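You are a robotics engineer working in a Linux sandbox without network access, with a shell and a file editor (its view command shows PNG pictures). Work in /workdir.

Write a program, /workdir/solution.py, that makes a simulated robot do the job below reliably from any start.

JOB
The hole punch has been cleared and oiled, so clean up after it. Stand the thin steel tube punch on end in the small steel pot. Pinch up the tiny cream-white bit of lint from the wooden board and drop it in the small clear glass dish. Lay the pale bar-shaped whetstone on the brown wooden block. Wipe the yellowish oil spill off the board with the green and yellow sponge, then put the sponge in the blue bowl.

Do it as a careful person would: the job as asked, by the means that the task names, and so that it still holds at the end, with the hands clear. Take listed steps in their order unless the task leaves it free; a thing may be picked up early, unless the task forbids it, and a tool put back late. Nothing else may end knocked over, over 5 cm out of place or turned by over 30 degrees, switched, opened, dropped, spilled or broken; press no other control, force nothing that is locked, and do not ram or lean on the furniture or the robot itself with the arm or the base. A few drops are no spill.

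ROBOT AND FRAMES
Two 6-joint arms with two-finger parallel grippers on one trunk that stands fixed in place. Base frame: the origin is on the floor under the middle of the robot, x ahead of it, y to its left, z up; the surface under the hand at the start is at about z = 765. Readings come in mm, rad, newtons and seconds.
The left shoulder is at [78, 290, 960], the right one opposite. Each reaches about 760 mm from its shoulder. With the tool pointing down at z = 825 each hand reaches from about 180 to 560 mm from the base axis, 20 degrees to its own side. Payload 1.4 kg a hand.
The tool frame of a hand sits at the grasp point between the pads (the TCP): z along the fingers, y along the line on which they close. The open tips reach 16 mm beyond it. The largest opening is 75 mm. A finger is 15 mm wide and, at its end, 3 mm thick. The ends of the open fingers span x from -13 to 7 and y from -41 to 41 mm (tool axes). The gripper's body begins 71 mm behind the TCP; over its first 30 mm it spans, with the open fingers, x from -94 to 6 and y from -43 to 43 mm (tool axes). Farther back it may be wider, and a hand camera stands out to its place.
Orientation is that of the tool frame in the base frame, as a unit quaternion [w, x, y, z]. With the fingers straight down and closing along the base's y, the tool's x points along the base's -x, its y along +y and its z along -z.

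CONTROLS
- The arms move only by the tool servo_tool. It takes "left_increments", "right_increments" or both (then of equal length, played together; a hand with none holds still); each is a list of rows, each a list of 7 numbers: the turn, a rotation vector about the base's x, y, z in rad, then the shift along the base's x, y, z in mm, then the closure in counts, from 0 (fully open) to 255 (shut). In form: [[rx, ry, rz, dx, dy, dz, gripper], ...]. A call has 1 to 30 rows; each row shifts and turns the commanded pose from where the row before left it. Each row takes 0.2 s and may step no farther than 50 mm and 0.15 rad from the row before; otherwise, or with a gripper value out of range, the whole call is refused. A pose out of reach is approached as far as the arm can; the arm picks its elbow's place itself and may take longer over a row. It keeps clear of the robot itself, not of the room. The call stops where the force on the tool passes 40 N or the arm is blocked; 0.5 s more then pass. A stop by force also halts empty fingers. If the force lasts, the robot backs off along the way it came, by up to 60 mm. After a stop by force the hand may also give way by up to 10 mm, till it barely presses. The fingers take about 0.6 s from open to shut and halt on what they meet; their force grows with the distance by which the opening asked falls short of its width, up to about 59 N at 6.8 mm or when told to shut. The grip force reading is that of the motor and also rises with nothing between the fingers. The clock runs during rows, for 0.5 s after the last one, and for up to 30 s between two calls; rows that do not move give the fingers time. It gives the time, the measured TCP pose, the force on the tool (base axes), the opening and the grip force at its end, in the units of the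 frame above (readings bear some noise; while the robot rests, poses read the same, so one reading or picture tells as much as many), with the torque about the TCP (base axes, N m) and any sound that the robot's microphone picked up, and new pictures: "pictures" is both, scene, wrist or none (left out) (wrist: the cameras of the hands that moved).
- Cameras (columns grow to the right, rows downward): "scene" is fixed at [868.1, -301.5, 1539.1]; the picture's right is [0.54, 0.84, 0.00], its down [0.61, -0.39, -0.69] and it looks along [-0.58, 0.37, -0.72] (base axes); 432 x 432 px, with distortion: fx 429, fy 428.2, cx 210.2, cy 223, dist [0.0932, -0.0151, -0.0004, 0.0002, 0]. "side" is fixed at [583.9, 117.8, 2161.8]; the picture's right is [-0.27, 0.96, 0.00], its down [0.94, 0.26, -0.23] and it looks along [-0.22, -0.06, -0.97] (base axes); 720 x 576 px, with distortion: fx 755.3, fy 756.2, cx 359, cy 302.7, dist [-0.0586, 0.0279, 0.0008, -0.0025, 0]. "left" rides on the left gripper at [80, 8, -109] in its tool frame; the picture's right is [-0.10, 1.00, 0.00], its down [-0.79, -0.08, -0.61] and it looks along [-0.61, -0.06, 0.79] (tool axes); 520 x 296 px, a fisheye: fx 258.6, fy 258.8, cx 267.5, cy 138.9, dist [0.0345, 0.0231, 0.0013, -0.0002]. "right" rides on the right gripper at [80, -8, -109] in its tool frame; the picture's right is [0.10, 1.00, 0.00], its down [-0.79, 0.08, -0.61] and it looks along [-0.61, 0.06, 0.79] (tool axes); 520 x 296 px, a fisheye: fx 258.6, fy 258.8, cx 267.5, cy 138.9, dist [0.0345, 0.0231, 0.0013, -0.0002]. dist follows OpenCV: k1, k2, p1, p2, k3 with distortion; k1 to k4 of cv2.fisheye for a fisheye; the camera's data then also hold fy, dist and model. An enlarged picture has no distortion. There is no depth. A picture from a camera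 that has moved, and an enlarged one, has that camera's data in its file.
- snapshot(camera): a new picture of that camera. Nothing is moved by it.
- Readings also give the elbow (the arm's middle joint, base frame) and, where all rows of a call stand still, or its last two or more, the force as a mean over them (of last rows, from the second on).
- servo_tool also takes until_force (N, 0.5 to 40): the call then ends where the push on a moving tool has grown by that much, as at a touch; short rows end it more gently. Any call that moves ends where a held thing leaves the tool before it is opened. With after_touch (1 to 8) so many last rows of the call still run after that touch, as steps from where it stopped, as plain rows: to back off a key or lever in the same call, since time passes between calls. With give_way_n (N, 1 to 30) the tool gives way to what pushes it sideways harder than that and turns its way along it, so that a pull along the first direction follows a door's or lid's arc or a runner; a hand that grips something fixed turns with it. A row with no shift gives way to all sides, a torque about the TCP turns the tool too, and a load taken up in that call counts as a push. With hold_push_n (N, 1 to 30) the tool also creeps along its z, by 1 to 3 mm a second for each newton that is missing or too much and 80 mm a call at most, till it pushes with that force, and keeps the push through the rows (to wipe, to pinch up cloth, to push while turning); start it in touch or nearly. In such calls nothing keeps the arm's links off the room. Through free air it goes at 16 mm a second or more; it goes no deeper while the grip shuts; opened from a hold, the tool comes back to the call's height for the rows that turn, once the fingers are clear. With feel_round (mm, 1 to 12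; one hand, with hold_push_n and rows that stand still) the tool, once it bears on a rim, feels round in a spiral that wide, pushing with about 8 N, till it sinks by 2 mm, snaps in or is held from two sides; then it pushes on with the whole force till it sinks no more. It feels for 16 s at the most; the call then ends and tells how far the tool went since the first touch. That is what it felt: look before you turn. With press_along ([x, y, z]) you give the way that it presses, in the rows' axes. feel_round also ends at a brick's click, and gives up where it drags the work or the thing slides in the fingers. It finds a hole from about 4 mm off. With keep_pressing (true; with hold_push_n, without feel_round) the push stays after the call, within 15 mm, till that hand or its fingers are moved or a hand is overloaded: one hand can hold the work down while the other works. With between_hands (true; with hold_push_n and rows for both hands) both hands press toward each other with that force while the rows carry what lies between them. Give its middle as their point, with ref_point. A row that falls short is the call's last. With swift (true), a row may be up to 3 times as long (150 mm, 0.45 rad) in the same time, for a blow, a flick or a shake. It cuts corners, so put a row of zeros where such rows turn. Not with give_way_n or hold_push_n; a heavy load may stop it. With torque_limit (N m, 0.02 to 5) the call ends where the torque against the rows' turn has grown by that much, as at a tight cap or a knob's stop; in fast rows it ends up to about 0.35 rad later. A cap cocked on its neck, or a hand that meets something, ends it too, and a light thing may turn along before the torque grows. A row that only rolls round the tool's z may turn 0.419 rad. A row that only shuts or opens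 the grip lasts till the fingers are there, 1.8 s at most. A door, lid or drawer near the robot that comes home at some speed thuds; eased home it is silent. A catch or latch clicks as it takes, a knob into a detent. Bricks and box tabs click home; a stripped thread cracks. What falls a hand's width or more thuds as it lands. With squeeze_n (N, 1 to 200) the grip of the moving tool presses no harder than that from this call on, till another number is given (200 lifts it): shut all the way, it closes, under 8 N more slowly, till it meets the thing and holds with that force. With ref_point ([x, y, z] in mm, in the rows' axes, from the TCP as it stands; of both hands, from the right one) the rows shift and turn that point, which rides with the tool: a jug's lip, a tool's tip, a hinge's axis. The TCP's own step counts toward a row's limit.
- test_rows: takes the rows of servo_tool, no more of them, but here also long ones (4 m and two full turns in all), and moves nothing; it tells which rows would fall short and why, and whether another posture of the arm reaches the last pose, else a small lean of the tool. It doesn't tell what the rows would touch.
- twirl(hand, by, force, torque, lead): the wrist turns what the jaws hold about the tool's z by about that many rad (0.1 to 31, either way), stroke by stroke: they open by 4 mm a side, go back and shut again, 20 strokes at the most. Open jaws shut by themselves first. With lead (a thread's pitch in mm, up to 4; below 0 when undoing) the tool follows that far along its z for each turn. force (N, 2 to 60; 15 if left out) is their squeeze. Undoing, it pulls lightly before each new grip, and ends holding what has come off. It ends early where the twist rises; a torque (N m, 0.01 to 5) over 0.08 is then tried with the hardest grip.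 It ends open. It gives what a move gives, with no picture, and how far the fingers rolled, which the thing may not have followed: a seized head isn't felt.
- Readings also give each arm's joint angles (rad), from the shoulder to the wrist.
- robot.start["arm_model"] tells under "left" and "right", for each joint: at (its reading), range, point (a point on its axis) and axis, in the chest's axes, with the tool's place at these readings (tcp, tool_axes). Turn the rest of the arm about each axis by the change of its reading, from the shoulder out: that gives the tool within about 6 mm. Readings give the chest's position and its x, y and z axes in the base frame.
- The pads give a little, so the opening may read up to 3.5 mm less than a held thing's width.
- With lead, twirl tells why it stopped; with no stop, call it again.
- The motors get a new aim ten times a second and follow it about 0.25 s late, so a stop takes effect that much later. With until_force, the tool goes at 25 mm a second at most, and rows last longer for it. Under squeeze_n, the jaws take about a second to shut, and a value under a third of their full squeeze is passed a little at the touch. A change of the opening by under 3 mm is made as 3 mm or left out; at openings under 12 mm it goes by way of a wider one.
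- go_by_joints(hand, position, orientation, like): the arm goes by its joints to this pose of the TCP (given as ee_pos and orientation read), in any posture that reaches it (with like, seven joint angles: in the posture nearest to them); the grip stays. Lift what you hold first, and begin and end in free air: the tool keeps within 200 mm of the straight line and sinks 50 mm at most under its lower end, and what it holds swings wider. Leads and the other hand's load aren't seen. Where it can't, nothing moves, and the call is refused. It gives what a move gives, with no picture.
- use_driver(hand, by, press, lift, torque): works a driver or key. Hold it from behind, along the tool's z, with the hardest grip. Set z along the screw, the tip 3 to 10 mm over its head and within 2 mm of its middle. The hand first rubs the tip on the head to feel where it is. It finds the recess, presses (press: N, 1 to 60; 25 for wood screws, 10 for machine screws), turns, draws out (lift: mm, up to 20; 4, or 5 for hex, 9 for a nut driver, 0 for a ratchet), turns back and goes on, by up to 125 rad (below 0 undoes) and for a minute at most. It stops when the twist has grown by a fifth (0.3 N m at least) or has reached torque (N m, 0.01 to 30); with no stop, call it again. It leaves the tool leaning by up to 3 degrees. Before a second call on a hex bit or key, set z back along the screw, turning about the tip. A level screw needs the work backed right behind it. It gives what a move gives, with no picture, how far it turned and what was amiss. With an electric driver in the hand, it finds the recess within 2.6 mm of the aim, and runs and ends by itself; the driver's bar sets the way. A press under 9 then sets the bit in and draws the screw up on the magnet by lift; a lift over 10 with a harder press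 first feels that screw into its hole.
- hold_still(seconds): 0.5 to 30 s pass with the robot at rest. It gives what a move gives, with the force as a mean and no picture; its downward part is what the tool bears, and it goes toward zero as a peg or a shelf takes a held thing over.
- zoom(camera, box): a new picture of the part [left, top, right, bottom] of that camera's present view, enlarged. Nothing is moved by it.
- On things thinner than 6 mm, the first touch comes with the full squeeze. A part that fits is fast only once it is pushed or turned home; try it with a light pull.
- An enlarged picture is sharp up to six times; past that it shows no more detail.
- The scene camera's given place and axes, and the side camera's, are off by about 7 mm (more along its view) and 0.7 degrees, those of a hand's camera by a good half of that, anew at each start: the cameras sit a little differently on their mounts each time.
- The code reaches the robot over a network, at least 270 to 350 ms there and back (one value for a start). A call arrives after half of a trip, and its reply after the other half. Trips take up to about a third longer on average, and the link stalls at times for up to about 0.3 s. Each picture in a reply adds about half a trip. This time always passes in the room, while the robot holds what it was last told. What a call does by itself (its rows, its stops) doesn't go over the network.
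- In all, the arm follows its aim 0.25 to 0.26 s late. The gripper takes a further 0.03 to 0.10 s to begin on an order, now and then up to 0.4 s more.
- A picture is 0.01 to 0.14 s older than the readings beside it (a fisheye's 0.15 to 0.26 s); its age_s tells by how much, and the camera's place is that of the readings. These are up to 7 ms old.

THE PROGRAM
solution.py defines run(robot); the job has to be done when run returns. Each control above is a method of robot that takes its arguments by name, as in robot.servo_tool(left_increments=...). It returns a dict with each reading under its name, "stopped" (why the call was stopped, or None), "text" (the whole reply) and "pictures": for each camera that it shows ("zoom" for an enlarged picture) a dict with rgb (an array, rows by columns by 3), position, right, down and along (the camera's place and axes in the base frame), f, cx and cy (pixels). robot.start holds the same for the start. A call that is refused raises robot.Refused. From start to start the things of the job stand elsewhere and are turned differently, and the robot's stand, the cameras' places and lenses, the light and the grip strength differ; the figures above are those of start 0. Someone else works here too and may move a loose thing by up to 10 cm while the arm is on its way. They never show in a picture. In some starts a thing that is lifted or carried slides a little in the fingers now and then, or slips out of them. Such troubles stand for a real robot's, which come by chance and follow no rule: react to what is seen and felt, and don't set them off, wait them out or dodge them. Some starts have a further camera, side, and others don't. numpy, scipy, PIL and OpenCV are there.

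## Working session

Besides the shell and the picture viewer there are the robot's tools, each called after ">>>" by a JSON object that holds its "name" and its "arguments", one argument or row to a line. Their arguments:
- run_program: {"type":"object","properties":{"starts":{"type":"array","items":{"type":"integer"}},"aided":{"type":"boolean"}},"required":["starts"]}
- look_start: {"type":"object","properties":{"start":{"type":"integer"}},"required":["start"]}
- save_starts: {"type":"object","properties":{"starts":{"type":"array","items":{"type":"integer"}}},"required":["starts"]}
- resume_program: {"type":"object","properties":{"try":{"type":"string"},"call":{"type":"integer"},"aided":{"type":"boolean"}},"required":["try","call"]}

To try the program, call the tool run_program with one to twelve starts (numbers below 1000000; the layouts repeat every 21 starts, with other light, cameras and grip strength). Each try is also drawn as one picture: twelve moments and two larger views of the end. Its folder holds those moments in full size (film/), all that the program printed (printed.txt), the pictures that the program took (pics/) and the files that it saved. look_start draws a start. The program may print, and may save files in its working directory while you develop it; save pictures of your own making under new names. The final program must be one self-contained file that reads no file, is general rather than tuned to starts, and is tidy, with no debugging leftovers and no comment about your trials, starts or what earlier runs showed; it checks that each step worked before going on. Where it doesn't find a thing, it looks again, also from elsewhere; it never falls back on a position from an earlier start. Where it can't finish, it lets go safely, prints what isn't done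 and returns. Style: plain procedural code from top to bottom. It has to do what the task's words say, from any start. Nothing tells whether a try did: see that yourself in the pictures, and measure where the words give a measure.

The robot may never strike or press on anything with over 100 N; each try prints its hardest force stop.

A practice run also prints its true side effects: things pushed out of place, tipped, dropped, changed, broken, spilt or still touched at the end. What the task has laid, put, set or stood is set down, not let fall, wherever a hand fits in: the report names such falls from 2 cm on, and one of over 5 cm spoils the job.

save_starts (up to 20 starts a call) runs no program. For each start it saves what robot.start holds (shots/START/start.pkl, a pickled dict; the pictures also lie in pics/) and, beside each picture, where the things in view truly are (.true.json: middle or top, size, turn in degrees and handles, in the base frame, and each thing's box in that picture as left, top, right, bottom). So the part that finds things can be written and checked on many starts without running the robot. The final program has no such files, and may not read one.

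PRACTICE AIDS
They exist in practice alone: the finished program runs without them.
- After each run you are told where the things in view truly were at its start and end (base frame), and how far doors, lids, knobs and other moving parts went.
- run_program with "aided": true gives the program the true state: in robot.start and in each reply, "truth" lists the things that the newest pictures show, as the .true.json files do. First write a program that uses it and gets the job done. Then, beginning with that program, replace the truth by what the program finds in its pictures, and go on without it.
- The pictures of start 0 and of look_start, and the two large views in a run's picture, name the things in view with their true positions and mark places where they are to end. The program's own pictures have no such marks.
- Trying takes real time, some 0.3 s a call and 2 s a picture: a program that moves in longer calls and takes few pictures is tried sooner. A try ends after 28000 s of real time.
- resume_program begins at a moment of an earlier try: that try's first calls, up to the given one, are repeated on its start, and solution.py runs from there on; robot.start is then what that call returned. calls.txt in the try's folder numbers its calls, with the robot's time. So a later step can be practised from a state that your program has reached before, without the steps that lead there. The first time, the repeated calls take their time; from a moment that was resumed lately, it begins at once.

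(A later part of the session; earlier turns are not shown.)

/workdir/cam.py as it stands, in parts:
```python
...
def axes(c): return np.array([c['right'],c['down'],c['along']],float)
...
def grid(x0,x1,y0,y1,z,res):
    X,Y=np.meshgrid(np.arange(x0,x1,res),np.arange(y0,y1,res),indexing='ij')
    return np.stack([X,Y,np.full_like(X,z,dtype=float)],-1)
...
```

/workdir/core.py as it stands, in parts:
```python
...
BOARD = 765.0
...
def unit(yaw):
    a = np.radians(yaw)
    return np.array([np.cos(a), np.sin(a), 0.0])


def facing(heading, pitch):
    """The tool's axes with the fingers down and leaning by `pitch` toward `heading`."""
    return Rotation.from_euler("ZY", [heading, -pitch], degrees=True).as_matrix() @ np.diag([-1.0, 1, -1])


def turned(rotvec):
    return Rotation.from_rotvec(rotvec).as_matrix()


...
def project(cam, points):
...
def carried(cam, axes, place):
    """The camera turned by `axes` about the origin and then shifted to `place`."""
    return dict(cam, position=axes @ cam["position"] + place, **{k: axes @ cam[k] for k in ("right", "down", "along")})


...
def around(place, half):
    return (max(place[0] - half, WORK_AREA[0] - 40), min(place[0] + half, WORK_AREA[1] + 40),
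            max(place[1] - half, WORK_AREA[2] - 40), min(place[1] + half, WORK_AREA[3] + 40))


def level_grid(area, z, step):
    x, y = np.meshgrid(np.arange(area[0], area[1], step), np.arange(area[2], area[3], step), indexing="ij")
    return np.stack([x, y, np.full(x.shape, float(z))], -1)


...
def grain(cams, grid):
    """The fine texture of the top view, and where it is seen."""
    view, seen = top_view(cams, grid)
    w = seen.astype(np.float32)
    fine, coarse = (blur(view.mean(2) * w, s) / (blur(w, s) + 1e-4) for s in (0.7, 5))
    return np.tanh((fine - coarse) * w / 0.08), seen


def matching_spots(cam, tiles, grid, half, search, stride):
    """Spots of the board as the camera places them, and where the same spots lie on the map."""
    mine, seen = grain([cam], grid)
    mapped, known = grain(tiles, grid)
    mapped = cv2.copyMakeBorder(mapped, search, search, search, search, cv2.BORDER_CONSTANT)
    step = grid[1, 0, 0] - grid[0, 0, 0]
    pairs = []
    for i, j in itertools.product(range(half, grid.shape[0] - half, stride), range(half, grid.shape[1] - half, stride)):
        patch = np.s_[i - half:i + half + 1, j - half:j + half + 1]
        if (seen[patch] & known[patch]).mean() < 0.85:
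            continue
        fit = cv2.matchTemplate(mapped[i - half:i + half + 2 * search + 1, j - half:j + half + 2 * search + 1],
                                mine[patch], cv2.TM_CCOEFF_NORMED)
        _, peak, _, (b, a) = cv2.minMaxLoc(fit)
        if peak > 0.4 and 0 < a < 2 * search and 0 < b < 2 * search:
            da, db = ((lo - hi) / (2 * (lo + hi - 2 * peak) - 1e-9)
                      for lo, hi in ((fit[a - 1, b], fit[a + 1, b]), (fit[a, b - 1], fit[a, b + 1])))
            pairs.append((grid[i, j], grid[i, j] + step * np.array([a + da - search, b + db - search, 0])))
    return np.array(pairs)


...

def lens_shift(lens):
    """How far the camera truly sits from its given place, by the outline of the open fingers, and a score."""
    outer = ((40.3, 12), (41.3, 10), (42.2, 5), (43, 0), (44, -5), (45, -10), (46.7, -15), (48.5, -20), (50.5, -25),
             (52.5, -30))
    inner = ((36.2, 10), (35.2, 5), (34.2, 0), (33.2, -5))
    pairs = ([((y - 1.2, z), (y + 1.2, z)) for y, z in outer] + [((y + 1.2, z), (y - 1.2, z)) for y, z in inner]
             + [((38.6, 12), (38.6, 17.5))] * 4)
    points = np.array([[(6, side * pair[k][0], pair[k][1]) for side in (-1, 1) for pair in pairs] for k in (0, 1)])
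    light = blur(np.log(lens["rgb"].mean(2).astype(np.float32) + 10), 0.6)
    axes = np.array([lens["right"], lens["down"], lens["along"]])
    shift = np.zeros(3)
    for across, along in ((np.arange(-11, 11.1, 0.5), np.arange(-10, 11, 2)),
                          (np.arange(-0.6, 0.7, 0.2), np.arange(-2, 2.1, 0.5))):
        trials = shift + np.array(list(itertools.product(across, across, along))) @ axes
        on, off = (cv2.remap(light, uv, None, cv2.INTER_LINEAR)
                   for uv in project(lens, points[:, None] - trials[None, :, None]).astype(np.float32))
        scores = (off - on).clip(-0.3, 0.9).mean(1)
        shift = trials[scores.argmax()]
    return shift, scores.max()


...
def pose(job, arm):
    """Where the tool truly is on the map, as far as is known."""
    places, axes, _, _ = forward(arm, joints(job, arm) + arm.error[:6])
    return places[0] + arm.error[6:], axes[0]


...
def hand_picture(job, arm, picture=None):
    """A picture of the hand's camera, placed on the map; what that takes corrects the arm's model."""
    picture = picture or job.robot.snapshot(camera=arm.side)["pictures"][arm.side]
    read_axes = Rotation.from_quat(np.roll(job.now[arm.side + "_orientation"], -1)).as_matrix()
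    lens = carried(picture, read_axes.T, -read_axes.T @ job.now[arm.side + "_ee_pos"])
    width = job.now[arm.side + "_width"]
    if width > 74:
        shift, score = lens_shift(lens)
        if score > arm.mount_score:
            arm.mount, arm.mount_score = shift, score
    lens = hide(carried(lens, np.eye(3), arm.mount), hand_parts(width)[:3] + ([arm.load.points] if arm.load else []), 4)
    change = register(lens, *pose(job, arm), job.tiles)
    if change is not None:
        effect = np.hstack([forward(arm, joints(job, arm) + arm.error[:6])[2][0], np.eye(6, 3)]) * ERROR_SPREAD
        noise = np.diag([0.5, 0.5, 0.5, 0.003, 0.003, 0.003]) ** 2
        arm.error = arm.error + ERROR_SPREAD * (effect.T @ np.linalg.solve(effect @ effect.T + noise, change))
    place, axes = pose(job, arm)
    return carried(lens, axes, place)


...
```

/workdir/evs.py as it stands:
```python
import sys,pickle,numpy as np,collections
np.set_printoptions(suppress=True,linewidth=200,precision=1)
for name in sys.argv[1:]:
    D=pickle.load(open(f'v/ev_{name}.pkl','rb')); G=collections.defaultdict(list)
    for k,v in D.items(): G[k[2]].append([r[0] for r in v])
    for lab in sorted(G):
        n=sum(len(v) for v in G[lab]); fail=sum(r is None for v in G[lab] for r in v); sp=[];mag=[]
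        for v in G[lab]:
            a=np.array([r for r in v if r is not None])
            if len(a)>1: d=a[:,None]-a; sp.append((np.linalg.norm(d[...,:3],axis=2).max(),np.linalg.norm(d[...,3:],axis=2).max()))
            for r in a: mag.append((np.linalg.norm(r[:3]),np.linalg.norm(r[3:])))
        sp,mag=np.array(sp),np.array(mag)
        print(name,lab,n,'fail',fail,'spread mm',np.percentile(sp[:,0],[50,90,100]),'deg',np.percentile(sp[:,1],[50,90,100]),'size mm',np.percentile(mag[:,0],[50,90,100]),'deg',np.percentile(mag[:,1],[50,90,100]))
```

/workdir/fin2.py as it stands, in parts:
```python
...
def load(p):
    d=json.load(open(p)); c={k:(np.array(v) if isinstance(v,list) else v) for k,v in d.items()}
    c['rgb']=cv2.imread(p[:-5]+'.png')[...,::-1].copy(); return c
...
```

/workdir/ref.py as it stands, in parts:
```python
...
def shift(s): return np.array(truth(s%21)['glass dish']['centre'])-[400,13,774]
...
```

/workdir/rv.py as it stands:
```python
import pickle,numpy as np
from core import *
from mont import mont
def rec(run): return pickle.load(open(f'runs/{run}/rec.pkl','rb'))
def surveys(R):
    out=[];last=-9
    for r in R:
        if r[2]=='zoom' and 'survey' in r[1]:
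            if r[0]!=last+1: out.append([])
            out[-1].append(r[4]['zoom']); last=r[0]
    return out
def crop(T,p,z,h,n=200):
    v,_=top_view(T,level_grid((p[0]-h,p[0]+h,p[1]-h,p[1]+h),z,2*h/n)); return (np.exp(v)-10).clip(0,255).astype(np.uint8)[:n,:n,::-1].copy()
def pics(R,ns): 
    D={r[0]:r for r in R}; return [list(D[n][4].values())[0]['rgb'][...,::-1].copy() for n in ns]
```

```bash
cd /workdir && sed -n 790,1105p core.py; cat shim.py
```

```text
    places, axes = (np.array(part) for part in zip(*poses))
    q, miss = inverse(arm, np.vstack([places, places + rise * UP]), np.vstack([axes, axes]))
    cost = 2 * miss.clip(0, 50) + 5 * (0.95 - q[:, 2]).clip(0) + 5 * (abs(q[:, 5]) - 1.6).clip(0)
    gap = clearance(job, points, places, axes, skip)
    return cost.reshape(2, -1).max(0) + 0.06 * (25 - gap).clip(0) + 0.4 * (5 - gap).clip(0)


def grasp_pose(thing, turn, pitch, shift):
    how = HANDLING[thing.name]
    axes = facing(thing.yaw + turn, pitch)
    return np.r_[thing.top[:2], BOARD + how.level] + shift * unit(thing.yaw + turn) - how.pad * axes[:, 2], axes


def as_load(thing, place, axes):
    """The thing as the hand holds it at this pose: its points, and the one that is to go to the goal."""
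    heading = np.degrees(np.arctan2(-axes[0, 1], axes[1, 1]))
    anchor = np.r_[thing.top[:2], BOARD]
    if thing.name == "punch":
        anchor += 3 * UP - 17 * unit(heading)
    anchor = (anchor - place) @ axes
    pitch = np.degrees(np.arctan2(axes[:, 2] @ unit(heading), -axes[2, 2]))
    return SimpleNamespace(name=thing.name, points=(body_of(thing) - place) @ axes - [0, anchor[1], 0],
                           anchor=anchor * [1, 0, 1], pitch=pitch, taken=(place, axes))


def release_pose(job, arm, load):
    """The best pose in which to let go of the load at its goal, and its cost."""
    how = HANDLING[load.name]
    goal = job.things[how.goal]
    pitches = {"punch": (55, 48), "lint": (10, 20, 30, 40, 50), "stone": (load.pitch,),
               "sponge": (load.pitch, load.pitch + 10, load.pitch + 20, load.pitch - 10)}[load.name]
    offsets = {"punch": (6,), "stone": (0, -7, -14, -21)}.get(load.name, (0,))
    ahead = bearing(arm, goal.top)
    poses, costs = [], []
    for swing, pitch, offset in itertools.product(range(-45, 46, 9), pitches, offsets):
        axes = facing(ahead + swing, pitch)
        poses.append((np.r_[goal.top[:2], BOARD + how.rest] + offset * unit(ahead) - axes @ load.anchor, axes))
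        askew = abs(unit(ahead + swing) @ unit(goal.yaw + 90)) if load.name == "stone" else 0
        costs.append(0.005 * abs(swing) + 0.05 * abs(pitch - pitches[0]) + 0.1 * abs(offset - offsets[0]) + 0.4 * askew)
    costs += strain(job, arm, poses, how.rise, tool_points(how.release, load), (load.name, how.goal))
    return poses[costs.argmin()], costs.min()


def choose_grasp(job, name):
    """The arm and the grasp with which the thing is best taken and brought to its goal.

    The hands take turns at the lint: a crumb that does not hold one way round may hold the other.
    """
    thing, how = job.things[name], HANDLING[name]
    turns = range(-360, 361, 15 if name == "lint" else 180)
    options = []
    for arm in job.arms:
        grasps = [g for g in itertools.product(turns, how.pitches, how.shifts) if abs(thing.yaw + g[0]) <= 110]
        poses = [grasp_pose(thing, *grasp) for grasp in grasps]
        costs = strain(job, arm, poses, 40, tool_points(how.opening, None), (name,))
        for (turn, pitch, shift), cost in zip(grasps, costs):
            cost += (0.025 if name == "stone" else 0.08) * abs(pitch - how.pitches[0])
            cost += 0.1 * abs(shift - how.shifts[0]) + (name == "lint" and arm is job.last_arm)
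            options.append((cost + 0.005 * abs(thing.yaw + turn - bearing(arm, thing.top)), arm, (turn, pitch, shift)))
    best = (25, None, None)
    for cost, arm, grasp in sorted(options, key=lambda option: option[0])[:60]:
        if cost < best[0]:
            cost += release_pose(job, arm, as_load(thing, *grasp_pose(thing, *grasp)))[1]
            best = min(best, (cost, arm, grasp), key=lambda option: option[0])
    if best[1] is None:
        raise Setback(f"the {name} or the {how.goal} is out of reach")
    return best[1:]


# ---------------------------------------------------------------- the steps

def close_on(job, arm, name):
    """Shut the fingers on the thing; on the lint by stages, since jaws that shut in one go can flick it away."""
    how = HANDLING[name]
    if name == "lint":
        for opening in (13, 9, 5):
            with contextlib.suppress(Setback):  # it may roll over and lose touch for a moment
                grip(job, arm, opening, squeeze_n=how.squeeze)
    grip(job, arm, 0, squeeze_n=how.squeeze)
    if not how.widths[0] <= job.now[arm.side + "_width"] <= how.widths[1]:
        raise Setback(f"the {name} is not between the fingers")


def pick_up(job, name):
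    """Take the thing and lift it off the board; returns the arm that holds it."""
    how = HANDLING[name]
    arm, grasp = choose_grasp(job, name)
    for approach, height in ((travel, 90), (move, 40)):
        place, axes = grasp_pose(job.things[name], *grasp)
        approach(job, arm, place + height * UP, axes)
        if seems_moved(job, arm, name):
            raise Setback(f"the {name} seems to have been moved")
    place, axes = grasp_pose(job.things[name], *grasp)
    arm.opening = how.opening
    if how.pad:
        lower(job, arm, place, axes, (22, 10))
        touch_down(job, arm, place, axes)
    else:
        lower(job, arm, place, axes, (30, 14, 0))
        if pose(job, arm)[0][2] > place[2] + 9:
            raise Setback(f"the fingers do not go down beside the {name}")
    job.last_arm = arm
    close_on(job, arm, name)
    place, axes = pose(job, arm)
    arm.load = as_load(job.things[name], place, axes)
    lift(job, arm, place[2] + 35, 12)
    return arm


def let_go(job, arm, opening):
    """Open the fingers and draw them back."""
    arm.load = None
    grip(job, arm, opening)
    place, axes = pose(job, arm)
    move(job, arm, place - 45 * axes[:, 2] + 20 * UP, axes, 15)
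    arm.opening = 75


def look_again(job, arm, name):
    """Carry the load back to where it was taken, and find its goal anew."""
    place, axes = arm.load.taken
    travel(job, arm, place + 35 * UP, axes)
    job.tiles = scene_pictures(job, WORK_AREA, 330)
    old = job.things.pop(name)
    others = [other for other in plainer_than(job, name) if other != arm.load.name]
    new = find_again(job, old, without_others(job, job.tiles, others), 140)
    if not new or new.score < 0.8 * old.score:
        raise Setback(f"the {name} is not plain to see")
    job.things[name] = new
    if has_moved(job, name):
        keep_map(job)


def put_down(job, arm):
    """Bring the load over its goal, lower it and let go."""
    name, how = arm.load.name, HANDLING[arm.load.name]
    while True:
        (place, axes), cost = release_pose(job, arm, arm.load)
        if cost > 25:
            raise Setback(f"the {how.goal} is out of reach")
        entry = place - how.slant * unit(bearing(arm, place))
        back = (arm.load.taken[0] - place) * [1, 1, 0]
        travel(job, arm, entry + back * min(1, how.aside / np.linalg.norm(back)) + (how.rise + 8) * UP, axes)
        if not seems_moved(job, arm, how.goal):
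            break
        look_again(job, arm, how.goal)
    if how.weight:
        lay_down(job, arm, place, axes, how.rise)
        if abs(pose(job, arm)[0][2] - place[2]) > 15:
            raise Setback(f"the {name} does not come to rest on the {how.goal}")
    else:
        lower(job, arm, entry, axes, [how.rise])
        hand_picture(job, arm)
        lower(job, arm, entry, axes, [how.rise / 2])
        move(job, arm, place, axes, 8)
    let_go(job, arm, how.release)
    job.things[name] = moved_to(job.things[name], job.things[how.goal].top)


def oil_spots(job, cams):
    """The square millimetres of the spill that still have the colour of oil, and the share of it that is in view."""
    spill = job.things["oil"].top
    grid = level_grid(around(spill, 130), BOARD, 1)
    view, seen = top_view(without_others(job, cams, ["bowl"]), grid)
    distance = np.linalg.norm(grid - spill, axis=-1)
    if not seen.any():
        return np.zeros((0, 3)), 0
    colour = blur(tint("oil", against_board(view, seen, off_board(job, grid) < 0, 150)), 1.5)
    seen &= cv2.dilate(colour, np.ones((11, 11))) < 2.5
    return grid[seen & (colour > 0.55) & (distance < 50)], seen[distance < 42].mean()


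def is_clean(spots, in_view):
    return len(spots) < 12 and in_view > 0.8


def wipe(job, arm):
    """Rub the sponge over the spill, there and back, until the scene camera shows no more oil."""
    centre = job.things["oil"].top
    eye = job.robot.start["pictures"]["scene"]["position"]
    away = (centre - eye) * [1, 1, 0] / np.linalg.norm((centre - eye)[:2])
    points = tool_points(job.now[arm.side + "_width"], arm.load)
    for _ in range(5):
        ways = []
        for swing, side in itertools.product(range(-60, 61, 15), (1, -1)):
            heading = bearing(arm, centre) + swing
            axes = facing(heading, arm.load.pitch)
            spots = np.array([centre + u * unit(heading) + side * v * unit(heading + 90)
                              for u, v in ((-13, 68), (-13, -55), (13, -55), (13, 55))])
            poses = [(spot - axes @ arm.load.anchor, axes) for spot in spots]
            cost = strain(job, arm, poses, 30, points, ("sponge",)).max()
            cost += 0.1 * (off_board(job, spots) + 50).clip(0).max() + 0.004 * abs(swing)
            ways.append((cost, [place for place, _ in poses], axes))
        _, places, axes = min(ways, key=lambda way: way[0])
        travel(job, arm, places[0] + 25 * UP, axes)
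        lower(job, arm, places[0], axes, (8,))
        move(job, arm, places[0] - 5 * UP, axes, 6)
        steps = [np.r_[0, 0, 0, (b - a) / n] for a, b, n in zip(places, places[1:], (12, 3, 11)) for _ in range(n)]
        servo(job, arm, steps, hold_push_n=5, press_along=[0, 0, -1])
        move(job, arm, pose(job, arm)[0] + 30 * UP, axes, 12)
        for height in (90, 140):
            travel(job, arm, job.things["oil"].top + 25 * away + height * UP - axes @ arm.load.anchor, axes)
            left, in_view = oil_spots(job, scene_pictures(job, around(job.things["oil"].top, 110), 480))
            if in_view > 0.95:
                break
        if is_clean(left, in_view):
            job.done.add("oil")
            return
        centre = left.mean(0) if len(left) else centre


def put_back(job, arm):
    """Bring the load down where it was taken or, if there is no getting there, where the hand is."""
    place, axes = arm.load.taken
    for last_resort in (False, False, True):
        try:
            if last_resort:
                place = np.r_[pose(job, arm)[0][:2], place[2]]
            else:
                travel(job, arm, place + 30 * UP, axes)
            return lay_down(job, arm, place, axes, 20)
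        except Setback as trouble:
            print("While putting back:", trouble)
            if not arm.load:
                return


def recover(job, name):
    """After a setback: put back what a hand still holds, and get the fingers open and off the board."""
    for arm in job.arms:
        if arm.load:
            put_back(job, arm)
        try:
            if arm.opening < 75 or pose(job, arm)[0][2] < BOARD + 80:
                width = job.now[arm.side + "_width"]
                let_go(job, arm, arm.opening or np.clip(width + 15, HANDLING[name].release, 75))
        except Setback as trouble:
            print("While drawing back:", trouble)


def inside_of(job, name, level):
    """A fine grid at a level in the pot or dish, each spot's distance from its middle, and how far it has slid."""
    first, top = job.old_things[name].top, job.things[name].top
    narrow, wide = (level_grid(around(place, half), BOARD + level, 0.6) for place, half in ((first, 31), (top, 43)))
    before, after = top_view(job.old_tiles, narrow)[0].mean(2), top_view(job.tiles, wide)[0].mean(2)
    fit = cv2.matchTemplate(*(blur(view, 0.8) - blur(view, 4) for view in (after, before)), cv2.TM_CCOEFF_NORMED)
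    slid = wide[np.unravel_index(fit.argmax(), fit.shape)] - narrow[0, 0]
    return wide, np.linalg.norm((wide - first - slid)[..., :2], axis=-1), slid


def is_in_place(job, name):
    """Whether the thing was brought near its goal and the map shows it in or on it; if so, both are noted as done."""
    goal = job.things.get(HANDLING[name].goal)
    if goal is None or name not in job.things:
        return False
    if outside(goal.name, goal.yaw, *(job.things[name].top - goal.top)[:2]) > 40:
        return False
    shifted = name != "stone" and find(job, goal.name, job.tiles, goal, 120, 0, 0.65 * goal.score)
    if shifted and np.linalg.norm(shifted.top - goal.top) > 25:
        goal = job.things[goal.name] = shifted
    if name == "punch":
        grid, distance, slid = inside_of(job, "pot", SHAPES["pot"][0])
        shows = (novelty(job, grid, slid)[distance < 26] > 0.15).sum() > 42
        thing = shows and SimpleNamespace(name="pot", top=goal.top + 35 * UP, yaw=0)
    elif name == "lint":
        grid, distance, slid = inside_of(job, "dish", 9)
        thing = new_speck(job, grid, distance < 19, slid)
    else:
        lift, least, spare = (22, 0.4, -9) if name == "stone" else (19, 0.3, -30)
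        thing = find(job, name, job.tiles, goal, 45, lift, least)
        if thing and outside(goal.name, goal.yaw, *(thing.top - goal.top)[:2]) > spare:
            thing = None
    if thing:
        job.things[name] = thing
        job.done |= {name, HANDLING[name].goal}
    return bool(thing)


def run(robot):
    job = SimpleNamespace(robot=robot, now=robot.start, things={}, old_things={}, done=set(), doubted=set(), edges=None,
                          arms=[make_arm(robot.start, side) for side in ("left", "right")], last_arm=None)
    survey(job)
    job.now, parked = robot.start, job.now
    for arm in job.arms:
        hand_picture(job, arm, robot.start["pictures"][arm.side])
    job.now = parked
    for name, how in HANDLING.items():
        for attempt in range(8):
            try:
                find_all(job)
                to_wipe = name == "sponge" and "oil" not in job.done
                for needed in [how.goal, name] + ["oil"] * to_wipe:
                    if needed not in job.things:
                        search(job, needed)
                if attempt == 0 or has_moved(job, how.goal):
                    keep_map(job)
                arm = pick_up(job, name)
                if to_wipe:
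                    wipe(job, arm)
                try:
                    put_down(job, arm)
                except Setback as trouble:
                    if not arm.load or how.goal not in job.things:
                        raise
                    print(f"Second try at putting the {name} down: {trouble}")
                    put_down(job, arm)
            except (Setback, robot.Refused) as trouble:
                print(f"Setback with the {name}: {trouble}")
                recover(job, name)
            survey(job)
            if is_in_place(job, name):
                break
    undone = [f"the {name} is not at the {how.goal}" for name, how in HANDLING.items() if name not in job.done]
    if "oil" not in job.things or not is_clean(*oil_spots(job, job.tiles)):
        undone.append("the oil is not wiped up")
    print("Not done: " + "; ".join(undone) if undone else "All done.")


# ---- development shim
import pickle as _pk, sys as _sys, time as _time, traceback as _tb
_LOG = open('log.txt', 'w'); _REC = []; _N = [0]; _T = {}; _J = []
np.set_printoptions(suppress=True, linewidth=250, precision=1)
_NAMES = {'fine hole punch': 'punch', 'tool pot': 'pot', 'bit of lint': 'lint', 'glass dish': 'dish', 'whetstone': 'stone', 'burnishing block': 'block', 'sponge': 'sponge', 'water bowl': 'bowl'}
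def _log(*a): print(*a, file=_LOG, flush=True)
def _stack():
    f = _sys._getframe(2); n = []
    while f and f.f_code.co_name != 'run':
        if not f.f_code.co_name.startswith(('_', '<')) and f.f_code.co_name not in ('servo', 'move'): n.append(f.f_code.co_name)
        f = f.f_back
    return '/'.join(n[::-1])
class _Robot:
    def __init__(s, r): s.r = r; s.start = r.start; s.Refused = r.Refused
    def __getattr__(s, name):
        def _call(**k):
            r = getattr(s.r, name)(**k); _N[0] += 1; where = _stack()
            _REC.append((_N[0], where, name, {a: b for a, b in r.items() if a != 'pictures'}, r.get('pictures'), k))
            if name == 'servo_tool':
                h = 'left' if 'left_increments' in k else 'right'; rows = np.array(k[h + '_increments'])
                R = Rotation.from_quat(np.roll(r[h + '_orientation'], -1)).as_matrix()
                e = Rotation.from_matrix(R @ np.diag([-1., 1, -1])).as_euler('ZYX', degrees=True) * [1, -1, 1]
                x = [l[:110] for l in r['text'].split('\n') if not l.startswith(('left_', 'right_', 'chest', 't:', 'left joints', 'right joints', 'stops so'))]
                _log(_N[0], where, h[0], f"t{r['t']}", len(rows), 'd', rows[:, 3:6].sum(0).round(), 'p', np.round(r[h + '_ee_pos']), e.round(), 'el', round(r[h + '_joint angles'][3], 2), 'F', np.round(r[h + '_contact_force']), 'w', r[h + '_width'], x or '')
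            for t in r.get('truth') or []:
                n = _NAMES.get(t['name'])
                if n and (n not in _T or np.linalg.norm(np.array(t['centre']) - _T[n]) > 1.5):
                    _T[n] = np.array(t['centre']); _log('   TRUE', _N[0], n, t['centre'], 'yaw', t.get('yaw'), 'tilt', t.get('tilt'), t.get('foot_top_z'))
            return r
        return _call
def _wrap(name, show):
    f = globals()[name]
    def _g(*a, **k):
        r = f(*a, **k); t = show(a, r)
        if t: _log('  ', name, t)
        return r
    globals()[name] = _g
_wrap('register', lambda a, r: 'FAIL' if r is None else f'{r[:3]} {np.degrees(r[3:])}')
_wrap('find', lambda a, r: f'{a[1]} {"w" if a[2] and a[2][0].get("model") == "fisheye" else "s"} ' + (f'{r.top} {r.yaw:.0f} s{r.score:.2f}' if r else 'none'))
_wrap('choose_grasp', lambda a, r: f'{r[0].side} {r[1]}')
_wrap('oil_spots', lambda a, r: f'{len(r[0])} {r[1]:.2f}')
_wrap('is_in_place', lambda a, r: f'{a[1]} {r} cpu {_time.process_time():.0f}')
_wrap('is_where_mapped', lambda a, r: f'{a[1].name} {r}')
_wrap('recover', lambda a, r: 'done')
_mv = move
def move(job, arm, place, axes, *a, **k):
    if not _J: _J.append(job)
    try: _mv(job, arm, place, axes, *a, **k)
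    finally:
        p, R = pose(job, arm); _LOG.seek(_LOG.tell() - 1); _log(' | to', place.round(), 'err', (p - place).round(), round(np.degrees(np.linalg.norm(turn_between(axes, R))), 1))
move.__name__ = '_move'
_run = run
def run(robot):
    _REC.append((0, 'start', 'start', {a: b for a, b in robot.start.items() if a != 'pictures'}, robot.start['pictures'], {}))
    try: _run(_Robot(robot))
    except Exception: _log(_tb.format_exc()); raise
    finally: _pk.dump(_REC, open('rec.pkl', 'wb'))
```

```bash
cd /workdir && export OMP_NUM_THREADS=1 OPENBLAS_NUM_THREADS=1 && cat fin2.py && ls runs | tail -20 && ls v/*.pkl && python fin2.py $(ls runs | grep '^050')
```

```text
# surveys of a run without the shim, from its pics folder
import glob,json,os
from rv import *
def load(p):
    d=json.load(open(p)); c={k:(np.array(v) if isinstance(v,list) else v) for k,v in d.items()}
    c['rgb']=cv2.imread(p[:-5]+'.png')[...,::-1].copy(); return c
def surveys2(run):
    Z=sorted(glob.glob(f'runs/{run}/pics/*_zoom.json'),key=lambda p:int(os.path.basename(p).split('_')[0]))
    K=[tuple(json.load(open(p))[k] for k in('f','cx','cy')) for p in Z]
    starts=[i for i,k in enumerate(K) if k==K[0]]; n=1
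    while all(i+n<len(K) and K[i+n]==K[n] for i in starts): n+=1
    return [(os.path.basename(Z[i])[:3],Z[i:i+n]) for i in starts]
if __name__=='__main__':
    import sys
    rows=[]
    for run in sys.argv[1:]:
        S=surveys2(run); A=[load(p) for p in S[0][1]]; B=[load(p) for p in S[-1][1]]
        job=SimpleNamespace(edges=board_edges(A),things={})
        for n in ('bowl','sponge','block','pot','stone','dish','oil'):
            t=find(job,n,without_others(job,A,list(job.things)),None,700,0,0.2)
            if t: job.things[n]=t
        T=job.things
        ims=[crop(B,T['pot'].top,815,50,130),crop(B,T['dish'].top,775,45,130),crop(B,T['block'].top,800,125,130),crop(A,T['oil'].top,765,85,130),crop(B,T['oil'].top,765,85,130),crop(B,T['bowl'].top,810,90,130)]
        cv2.putText(ims[0],run[9:],(3,125),0,0.5,(0,255,255),1); rows.append(np.hstack(ims))
    rows+=[rows[0]*0]*(len(rows)%2); h=len(rows)//2
    cv2.imwrite('v/a.png',np.hstack([np.vstack(rows[:h]),np.vstack(rows[h:])]))
047_start131
048_start102
049_start51
050_start105017
050_start10502
050_start115518
050_start126019
050_start21005
050_start31507
050_start42008
050_start52509
050_start63010
050_start73511
050_start84013
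050_start94516
051_start115518
051_start52509
051_start84013
052_start84013
053_start84013
v/base0.pkl
v/base1.pkl
v/base102.pkl
v/base107.pkl
v/base109.pkl
v/base11.pkl
v/base13.pkl
v/base130.pkl
v/base131.pkl
v/base135.pkl
v/base149.pkl
v/base18.pkl
v/base2.pkl
v/base20.pkl
v/base30.pkl
v/base31.pkl
v/base33.pkl
v/base36.pkl
v/base39.pkl
v/base4.pkl
v/base44.pkl
v/base46.pkl
v/base5.pkl
v/base51.pkl
v/base52.pkl
v/base57.pkl
v/base6.pkl
v/base60.pkl
v/base64.pkl
v/base66.pkl
v/base68.pkl
v/base69.pkl
v/base70.pkl
v/base71.pkl
v/base74.pkl
v/base76.pkl
v/base77.pkl
v/base79.pkl
v/base80.pkl
v/base82.pkl
v/base83.pkl
v/base84.pkl
v/base85.pkl
v/base86.pkl
v/base87.pkl
v/base88.pkl
v/base9.pkl
v/base90.pkl
v/base93.pkl
v/ev_v0.pkl
v/ev_v2.pkl
v/ev_v2n.pkl
v/found1.pkl
v/found11.pkl
v/found13.pkl
v/found18.pkl
v/found20.pkl
v/found5.pkl
v/found6.pkl
v/found9.pkl
v/oil_015_start44.pkl
v/oil_015_start51.pkl
v/oil_015_start60.pkl
v/oil_016_start64.pkl
v/oil_016_start66.pkl
v/oil_016_start68.pkl
v/oil_016_start69.pkl
v/oil_016_start70.pkl
v/oil_016_start71.pkl
v/p0.pkl
v/p1.pkl
v/sets.pkl
v/u.pkl
```

View /workdir/v/a.png

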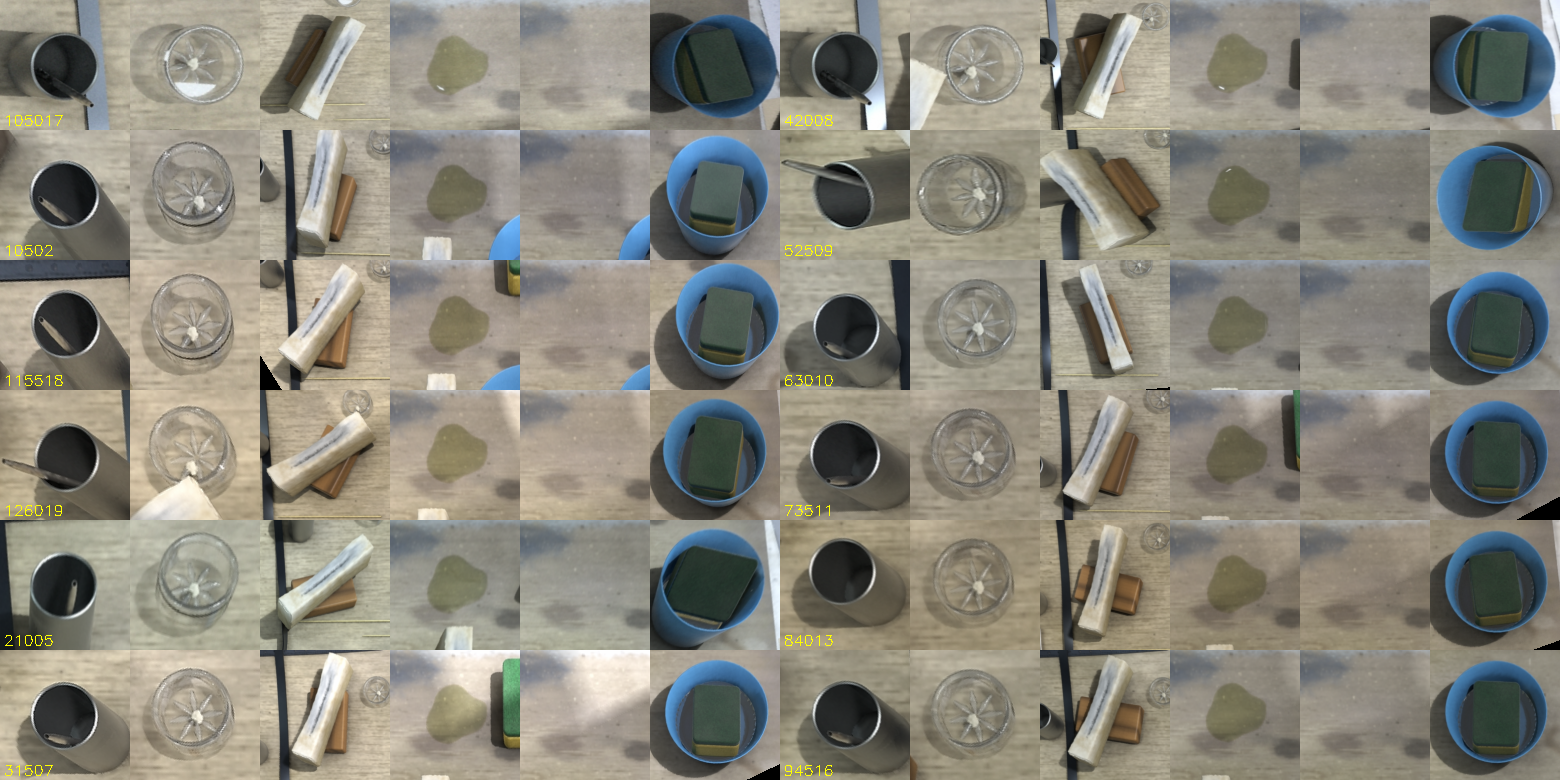

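```bash
cd /workdir && export OMP_NUM_THREADS=1 OPENBLAS_NUM_THREADS=1 && cat mkrs.py | head -40; ls rs | wc -l; python evs.py v0 v2n
```

```text
# cases for the registration: every hand picture of the logged runs, with its prior from the chain of the old estimator
import sys,glob,re,pickle,os,cv2
cv2.setNumThreads(1)
import core_v7 as C
from core_v7 import *
def masks(job,pictures):
    for arm in job.arms:
        place, axes = pose(job, arm)
        pivots = forward(arm, joints(job, arm) + arm.error[:6])[3][0] + arm.error[6:]
        links = [pivots[i:i + 2] for i in range(5)]
        hand = [place + part @ axes.T for part in hand_parts(job.now[arm.side + "_width"])]
        pictures = [hide(hide(picture, links, 65), hand, 7) for picture in pictures]
    return pictures
def one(run):
    if os.path.exists(f'rs/{run}.pkl'): return
    R=pickle.load(open(f'runs/{run}/rec.pkl','rb')); S=dict(R[0][3],pictures=R[0][4]); log=open(f'runs/{run}/log.txt').read()
    ev=[];n=0;call=0;found={}
    for l in log.split('\n'):
        m=re.match(r'(\d+) ',l)
        if m: call=int(m[1])
        if 'is_in_place' in l and 'True' in l: n+=1
        m=re.match(r'\s+find (\w+) s \[(.*?)\] (\S+) s',l)
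        if m: found[m[1]]=SimpleNamespace(name=m[1],top=np.array(m[2].split(),float),yaw=float(m[3]),score=1)
        m=re.match(r'\s+choose_grasp (\w+) \((.*)\)',l)
        if m: ev.append((call,['punch','lint','stone','sponge','sponge'][min(n,4)],m[1],eval(m[2],{'np':np}),dict(found)))
    job=SimpleNamespace(now=S,arms=[make_arm(S,s) for s in('left','right')],edges=None); A={a.side:a for a in job.arms}
    cases=[];T=[];cur=[];got=[]
    def reg(lens,place,axes,tiles):
        r=REG(lens,place,axes,tiles); got.append(dict(lens=lens,place=place,axes=axes,old=r,tiles=len(T)-1)); return r
    C.register=reg
    def take(arm,pic,label,things):
        q=joints(job,arm); e=arm.error.copy(); hand_picture(job,arm,pic); cases.append(dict(got.pop(),run=run,label=label,side=arm.side,q=q,error=e,things=things,width=job.now[arm.side+'_width']))
    k=0;last=None
    for i,r in enumerate(R[1:],1):
        if r[2]=='servo_tool': job.now=r[3]
        elif r[2]=='zoom' and 'survey' in r[1]:
            cur.append(r[4]['zoom'])
            if i+1==len(R) or not(R[i+1][2]=='zoom' and 'survey' in R[i+1][1]):
                job.tiles=masks(job,cur); T.append(job.tiles); cur=[]
                if job.edges is None:
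50
v0 ('punch', 2) 120 fail 9 spread mm [1.5 4.8 6.7] deg [0.6 1.7 4.7] size mm [ 2.5  5.6 10.4] deg [0.7 1.9 6.4]
v0 ('punch', 3) 102 fail 5 spread mm [0.6 3.4 7.2] deg [0.1 0.5 0.9] size mm [ 6.8 11.8 18.7] deg [1.3 2.5 4.5]
v0 ('punch', 4) 68 fail 8 spread mm [0.7 2.5 9.7] deg [0.1 0.5 2.1] size mm [ 2.3  5.6 13.2] deg [0.4 1.  3.4]
v0 ('stone', 2) 116 fail 34 spread mm [0.3 1.2 2.7] deg [0.1 0.5 1.1] size mm [2.2 4.1 5.7] deg [0.4 0.9 1.5]
v2n ('punch', 2) 120 fail 0 spread mm [1.1 2.7 4.8] deg [0.5 1.7 2.5] size mm [2.3 4.5 8.1] deg [0.7 1.8 3. ]
v2n ('punch', 3) 102 fail 4 spread mm [ 0.7  2.8 11. ] deg [0.1 0.5 1.1] size mm [ 6.8 11.1 19. ] deg [1.3 2.2 4.4]
v2n ('punch', 4) 68 fail 2 spread mm [0.4 1.7 9.5] deg [0.1 0.4 1.2] size mm [ 2.2  4.6 13.6] deg [0.3 0.8 3.3]
v2n ('stone', 2) 116 fail 12 spread mm [0.4 1.  6.7] deg [0.2 0.4 1.8] size mm [ 2.2  4.2 13.2] deg [0.4 0.8 1.9]
```

```bash
cd /workdir && export OMP_NUM_THREADS=1 OPENBLAS_NUM_THREADS=1 && python - <<'E'
import pickle,glob,collections
c=collections.Counter()
for p in glob.glob('rs/*.pkl'):
    for k in pickle.load(open(p,'rb'))['cases']: c[k['label']]+=1
print(sorted(c.items()))
E
timeout 560 python ev.py v2n "lambda *a,**k: v2(*a,margin=1000,**k)" start0,punch1,lint1,lint2,lint3,lint4,stone1,stone3,sponge1,sponge2,sponge3,sponge4 2 ::2; python evs.py v2n
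```

```text
[(('lint', 1), 80), (('lint', 2), 76), (('lint', 3), 51), (('lint', 4), 34), (('lint', 5), 3), (('lint', 6), 1), (('lint', 7), 1), (('punch', 1), 64), (('punch', 2), 60), (('punch', 3), 51), (('punch', 4), 34), (('sponge', 1), 50), (('sponge', 2), 47), (('sponge', 3), 47), (('sponge', 4), 29), (('start', 0), 100), (('stone', 1), 61), (('stone', 2), 58), (('stone', 3), 52), (('stone', 4), 22), (('stone', 5), 2)]
v2n 462 s
v2n ('lint', 1) 80 fail 0 spread mm [0.3 0.5 1. ] deg [0.1 0.2 0.3] size mm [ 3.4  7.4 10.4] deg [0.6 1.  2.8]
v2n ('lint', 2) 78 fail 2 spread mm [0.2 0.7 1. ] deg [0.1 0.4 0.6] size mm [1.7 2.6 4.3] deg [0.3 0.6 1.5]
v2n ('lint', 3) 50 fail 2 spread mm [0.2 0.3 7.5] deg [0.1 0.2 1.2] size mm [ 4.1  5.5 10.1] deg [0.6 1.  2.3]
v2n ('lint', 4) 32 fail 2 spread mm [0.2 1.4 2.1] deg [0.1 0.5 0.8] size mm [ 1.   3.7 10.5] deg [0.2 0.7 2.3]
v2n ('punch', 1) 52 fail 0 spread mm [0.6 1.8 4.7] deg [0.2 0.6 1.1] size mm [ 5.4 11.7 12.7] deg [0.8 1.9 3.4]
v2n ('punch', 2) 120 fail 0 spread mm [1.1 2.7 4.8] deg [0.5 1.7 2.5] size mm [2.3 4.5 8.1] deg [0.7 1.8 3. ]
v2n ('punch', 3) 102 fail 4 spread mm [ 0.7  2.8 11. ] deg [0.1 0.5 1.1] size mm [ 6.8 11.1 19. ] deg [1.3 2.2 4.4]
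v2n ('punch', 4) 68 fail 2 spread mm [0.4 1.7 9.5] deg [0.1 0.4 1.2] size mm [ 2.2  4.6 13.6] deg [0.3 0.8 3.3]
v2n ('sponge', 1) 50 fail 0 spread mm [0.7 2.9 4.8] deg [0.3 0.9 1.8] size mm [ 7.4 12.2 16.1] deg [1.  1.7 2.1]
v2n ('sponge', 2) 48 fail 0 spread mm [0.7 1.8 2.3] deg [0.2 0.4 0.9] size mm [ 3.1  5.8 11.7] deg [0.6 1.4 2. ]
v2n ('sponge', 3) 48 fail 0 spread mm [0.5 2.1 2.5] deg [0.1 0.4 0.6] size mm [ 6.7  9.3 12.5] deg [0.8 1.1 2.2]
v2n ('sponge', 4) 30 fail 0 spread mm [0.5 1.2 1.6] deg [0.1 0.4 0.4] size mm [1.3 2.5 6. ] deg [0.3 0.5 0.9]
v2n ('start', 0) 100 fail 0 spread mm [0.8 1.6 6.5] deg [0.1 0.4 1.2] size mm [15.8 26.4 33.8] deg [3.3 5.7 7.2]
v2n ('stone', 1) 62 fail 2 spread mm [0.7 2.2 2.8] deg [0.2 0.5 0.6] size mm [ 3.9  8.9 13.5] deg [0.6 1.2 2.5]
v2n ('stone', 2) 116 fail 12 spread mm [0.4 1.  6.7] deg [0.2 0.4 1.8] size mm [ 2.2  4.2 13.2] deg [0.4 0.8 1.9]
v2n ('stone', 3) 54 fail 18 spread mm [1.3 3.4 6.5] deg [0.4 1.1 1.2] size mm [ 4.6  7.2 10.1] deg [0.6 1.1 2.3]
```

```bash
cd /workdir && export OMP_NUM_THREADS=1 OPENBLAS_NUM_THREADS=1 && timeout 570 python ev.py v0 "v0" start0,punch1,lint1,lint2,lint3,lint4,stone1,stone3,sponge1,sponge2,sponge3,sponge4 2 ::2; python evs.py v0; python - <<'E'
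import pickle,numpy as np
np.set_printoptions(suppress=True,linewidth=200,precision=1)
D=pickle.load(open('v/ev_v2n.pkl','rb'))
rows=[]
for k,v in D.items():
    a=[r for r in v if r[0] is not None]
    if len(a)>1:
        d=a[0][0]-a[1][0]
        rows.append((min(x[1][2][2] for x in a),min(x[1][2][3] for x in a),np.linalg.norm(d[:3]),np.linalg.norm(d[3:]),max(np.linalg.norm(x[1][3][:3]) for x in a)))
R=np.array(rows)
for lo,hi in ((0,15),(15,20),(20,25),(25,30),(30,40),(40,60),(60,100),(100,999)):
    m=(R[:,0]>=lo)&(R[:,0]<hi)
    if m.any(): print(lo,hi,m.sum(),np.percentile(R[m,2],[50,90,100]),np.percentile(R[m,3],[50,90,100]))
E
```

```text
v0 377 s
v0 ('lint', 1) 80 fail 0 spread mm [0.3 0.7 3.9] deg [0.1 0.2 0.5] size mm [3.6 7.4 9.9] deg [0.6 1.2 2.7]
v0 ('lint', 2) 78 fail 6 spread mm [0.3 0.7 3. ] deg [0.2 0.4 0.8] size mm [1.7 2.3 4.2] deg [0.3 0.8 1.1]
v0 ('lint', 3) 50 fail 5 spread mm [0.2 0.2 0.3] deg [0.1 0.1 0.3] size mm [4.1 5.4 8.8] deg [0.6 0.9 1.7]
v0 ('lint', 4) 32 fail 2 spread mm [0.2 1.2 4.5] deg [0.1 0.6 1.4] size mm [ 0.9  6.6 10.2] deg [0.3 0.8 2.4]
v0 ('punch', 1) 52 fail 0 spread mm [ 1.5  3.2 10.5] deg [0.4 1.2 5.3] size mm [ 5.3 11.7 12.9] deg [1.1 2.2 5. ]
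v0 ('punch', 2) 120 fail 9 spread mm [1.5 4.8 6.7] deg [0.6 1.7 4.7] size mm [ 2.5  5.6 10.4] deg [0.7 1.9 6.4]
v0 ('punch', 3) 102 fail 5 spread mm [0.6 3.4 7.2] deg [0.1 0.5 0.9] size mm [ 6.8 11.8 18.7] deg [1.3 2.5 4.5]
v0 ('punch', 4) 68 fail 8 spread mm [0.7 2.5 9.7] deg [0.1 0.5 2.1] size mm [ 2.3  5.6 13.2] deg [0.4 1.  3.4]
v0 ('sponge', 1) 50 fail 0 spread mm [0.8 3.4 5.1] deg [0.2 0.6 0.9] size mm [ 6.3 12.1 16.9] deg [1.1 1.8 2.7]
v0 ('sponge', 2) 48 fail 1 spread mm [0.9 4.7 9.2] deg [0.3 1.1 3.6] size mm [ 2.4  5.1 13.2] deg [0.5 1.6 3.9]
v0 ('sponge', 3) 48 fail 0 spread mm [0.7 3.1 3.8] deg [0.1 0.7 0.9] size mm [ 7.   9.5 15. ] deg [0.8 1.3 2.1]
v0 ('sponge', 4) 30 fail 0 spread mm [0.8 3.4 3.9] deg [0.1 0.6 0.6] size mm [1.7 3.2 7.1] deg [0.3 0.7 1. ]
v0 ('start', 0) 100 fail 0 spread mm [0.4 1.8 5.6] deg [0.1 0.4 0.9] size mm [16.5 26.1 33.7] deg [3.3 5.9 7. ]
v0 ('stone', 1) 62 fail 5 spread mm [ 0.7  1.8 18.9] deg [0.1 0.5 3. ] size mm [ 3.9  9.3 20.3] deg [0.6 1.4 3.3]
v0 ('stone', 2) 116 fail 34 spread mm [0.3 1.2 2.7] deg [0.1 0.5 1.1] size mm [2.2 4.1 5.7] deg [0.4 0.9 1.5]
v0 ('stone', 3) 54 fail 28 spread mm [0.7 1.5 9.3] deg [0.1 0.5 2.6] size mm [ 5.1  7.  11.8] deg [0.8 1.3 2.4]
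0 15 2 [8.1 9.2 9.5] [1.5 1.7 1.8]
15 20 4 [ 4.9  9.7 11. ] [1.1 1.2 1.2]
20 25 4 [1.3 2.4 2.7] [0.3 0.5 0.5]
25 30 5 [2.  3.4 3.9] [0.5 0.7 0.8]
30 40 6 [2.5 7.6 7.7] [1.1 1.4 1.5]
40 60 33 [1.  3.4 4.8] [0.5 1.6 2.5]
60 100 91 [1.1 2.8 4.8] [0.4 1.1 1.9]
100 999 372 [0.4 1.2 6.5] [0.1 0.3 1.2]
```

```bash
cd /workdir && python - <<'E'
s=open('core.py').read()
a=s.index('def matching_spots'); b=s.index('def lens_shift')
s=s[:a]+'''def spot_fits(cam, tiles, grid, half, search, stride):
    """Spots of the board as the camera places them, and how well each fits the map at every shift."""
    mine, seen = grain([cam], grid)
    mapped, known = grain(tiles, grid)
    mapped = cv2.copyMakeBorder(mapped, search, search, search, search, cv2.BORDER_CONSTANT)
    spots, fits = [], []
    for i, j in itertools.product(range(half, grid.shape[0] - half, stride), range(half, grid.shape[1] - half, stride)):
        patch = np.s_[i - half:i + half + 1, j - half:j + half + 1]
        if (seen[patch] & known[patch]).mean() >= 0.85:
            window = mapped[i - half:i + half + 2 * search + 1, j - half:j + half + 2 * search + 1]
            spots.append(grid[i, j])
            fits.append(cv2.matchTemplate(window, mine[patch], cv2.TM_CCOEFF_NORMED))
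    return np.array(spots), np.array(fits)


def best_shift(fit):
    """The shift at which a spot fits best; endless if it fits badly there or may fit better farther out."""
    _, peak, _, (b, a) = cv2.minMaxLoc(fit)
    if peak < 0.4 or not (0 < a < len(fit) - 1 and 0 < b < len(fit) - 1):
        return np.full(2, np.inf)
    low, high = fit[[a - 1, a], [b, b - 1]], fit[[a + 1, a], [b, b + 1]]
    return np.array([a, b]) - len(fit) // 2 + (low - high) / (2 * (low + high - 2 * peak) - 1e-9)


def spot_slides(cam, spots, place):
    """How far each spot slides over the board for each unit of the tool's shift and turn."""
    rays = (spots - cam["position"])[:, None]
    moves = np.hstack([np.tile(np.eye(3), (len(spots), 1, 1)), np.cross(np.eye(3), (spots - place)[:, None])])
    return (moves - rays * moves[..., 2:] / rays[..., 2:])[..., :2].transpose(0, 2, 1)


def best_guess(slides, fits, shifts, so_far, noise):
    """Of many changes, each guessed from three spots, the one that is small and makes all of the spots fit."""
    threes = np.random.default_rng(0).choice(np.flatnonzero(np.isfinite(shifts[:, 0])), (1500, 3))
    effects = slides[threes].reshape(-1, 6, 6)
    pulls = (shifts[threes].reshape(-1, 1, 6) @ effects)[:, 0] - noise ** 2 * so_far
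    guesses = np.linalg.solve(effects.transpose(0, 2, 1) @ effects + noise ** 2 * np.eye(6), pulls[..., None])[..., 0]
    guesses[0] = 0
    fits = np.pad(fits.clip(0), ((0, 0), (1, 1), (1, 1)))
    rows, columns = ((slides @ guesses.T).round().astype(int) + fits.shape[1] // 2).clip(0, fits.shape[1] - 1).T.swapaxes(0, 1)
    scores = 2 * (fits[np.arange(len(fits)), rows, columns] ** 2).sum(1) - ((guesses + so_far) ** 2).sum(1)
    return guesses[scores.argmax()]


def register(lens, place, axes, tiles, spread):
    """The tool's shift and turn, of about this spread, that make its camera's picture agree with the map, or None."""
    def camera(change):
        return carried(lens, turned(change[3:]) @ axes, place + change[:3])

    change = np.zeros(6)
    area = around(place + 70 * axes[:, 2], 230 + (place[2] - BOARD) / 2)
    for step, half, search, stride, tolerance in ((2.5, 12, 26, 5, 1.6), (2.5, 12, 8, 6, 1), (1.25, 18, 5, 10, 1.2)):
        cam = camera(change)
        spots, fits = spot_fits(cam, tiles, level_grid(area, BOARD, step), half, search, stride)
        shifts = np.array([best_shift(fit) for fit in fits])
        if np.isfinite(shifts).sum() < 20:
            return None
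        slides = spot_slides(cam, spots, place) * spread / step
        guess = best_guess(slides, fits, shifts, change / spread, tolerance / 2)
        agree = np.linalg.norm(slides @ guess - shifts, axis=1) < tolerance
        if agree.sum() < 8:
            return None
        pixels, mapped = project(cam, spots[agree]), spots[agree] + step * shifts[agree] @ np.eye(2, 3)
        change = least_squares(lambda c: np.r_[(project(camera(c), mapped) - pixels).ravel(), 1.5 * c / spread],
                               change + guess * spread, loss="soft_l1", x_scale=[2] * 3 + [0.01] * 3).x
    return change if agree.sum() >= 22 else None


'''+s[b:]
s=s.replace('''    rows, columns = ((slides @ guesses.T).round().astype(int) + fits.shape[1] // 2).clip(0, fits.shape[1] - 1).T.swapaxes(0, 1)
    scores = 2 * (fits[np.arange(len(fits)), rows, columns] ** 2).sum(1) - ((guesses + so_far) ** 2).sum(1)
''','''    cells = ((slides @ guesses.T).T.round().astype(int) + len(fits[0]) // 2).clip(0, len(fits[0]) - 1)
    scores = 2 * (fits[np.arange(len(fits)), cells[:, 0], cells[:, 1]] ** 2).sum(1) - ((guesses + so_far) ** 2).sum(1)
''')
s=s.replace('''    change = register(lens, *pose(job, arm), job.tiles)
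''','''    change = register(lens, *pose(job, arm), job.tiles, np.repeat([6, 0.02] if arm.error.any() else [25, 0.06], 3))
''')
s=s.replace('''def turned(rotvec):''','''def heading_and_pitch(axes):
    heading = np.degrees(np.arctan2(-axes[0, 1], axes[1, 1]))
    return heading, np.degrees(np.arctan2(axes[:, 2] @ unit(heading), -axes[2, 2]))


def turned(rotvec):''')
s=s.replace('''    heading = np.degrees(np.arctan2(-axes[0, 1], axes[1, 1]))
    anchor = np.r_[thing.top[:2], BOARD]
''','''    heading, pitch = heading_and_pitch(axes)
    anchor = np.r_[thing.top[:2], BOARD]
''')
s=s.replace('''    pitch = np.degrees(np.arctan2(axes[:, 2] @ unit(heading), -axes[2, 2]))
    return SimpleNamespace(name=thing.name, points''','''    return SimpleNamespace(name=thing.name, points''')
s=s.replace('''def as_load(thing''','''def vantage(place, axes):
    """The pose or, if it leans so far that the hand's camera sees little of the board, a steeper one short of it."""
    heading, pitch = heading_and_pitch(axes)
    if pitch < 33:
        return place, axes
    steeper = facing(heading, 28)
    place = place - 200 * (axes - steeper)[:, 2]
    return np.r_[place[:2], max(place[2], BOARD + 110)], steeper


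def as_load(thing''')
open('core.py','w').write(s)
E
grep -n "def vantage" -A10 core.py
```

```text
833:def vantage(place, axes):
834-    """The pose or, if it leans so far that the hand's camera sees little of the board, a steeper one short of it."""
835-    heading, pitch = heading_and_pitch(axes)
836-    if pitch < 33:
837-        return place, axes
838-    steeper = facing(heading, 28)
839-    place = place - 200 * (axes - steeper)[:, 2]
840-    return np.r_[place[:2], max(place[2], BOARD + 110)], steeper
841-
842-
843-def as_load(thing, place, axes):
```

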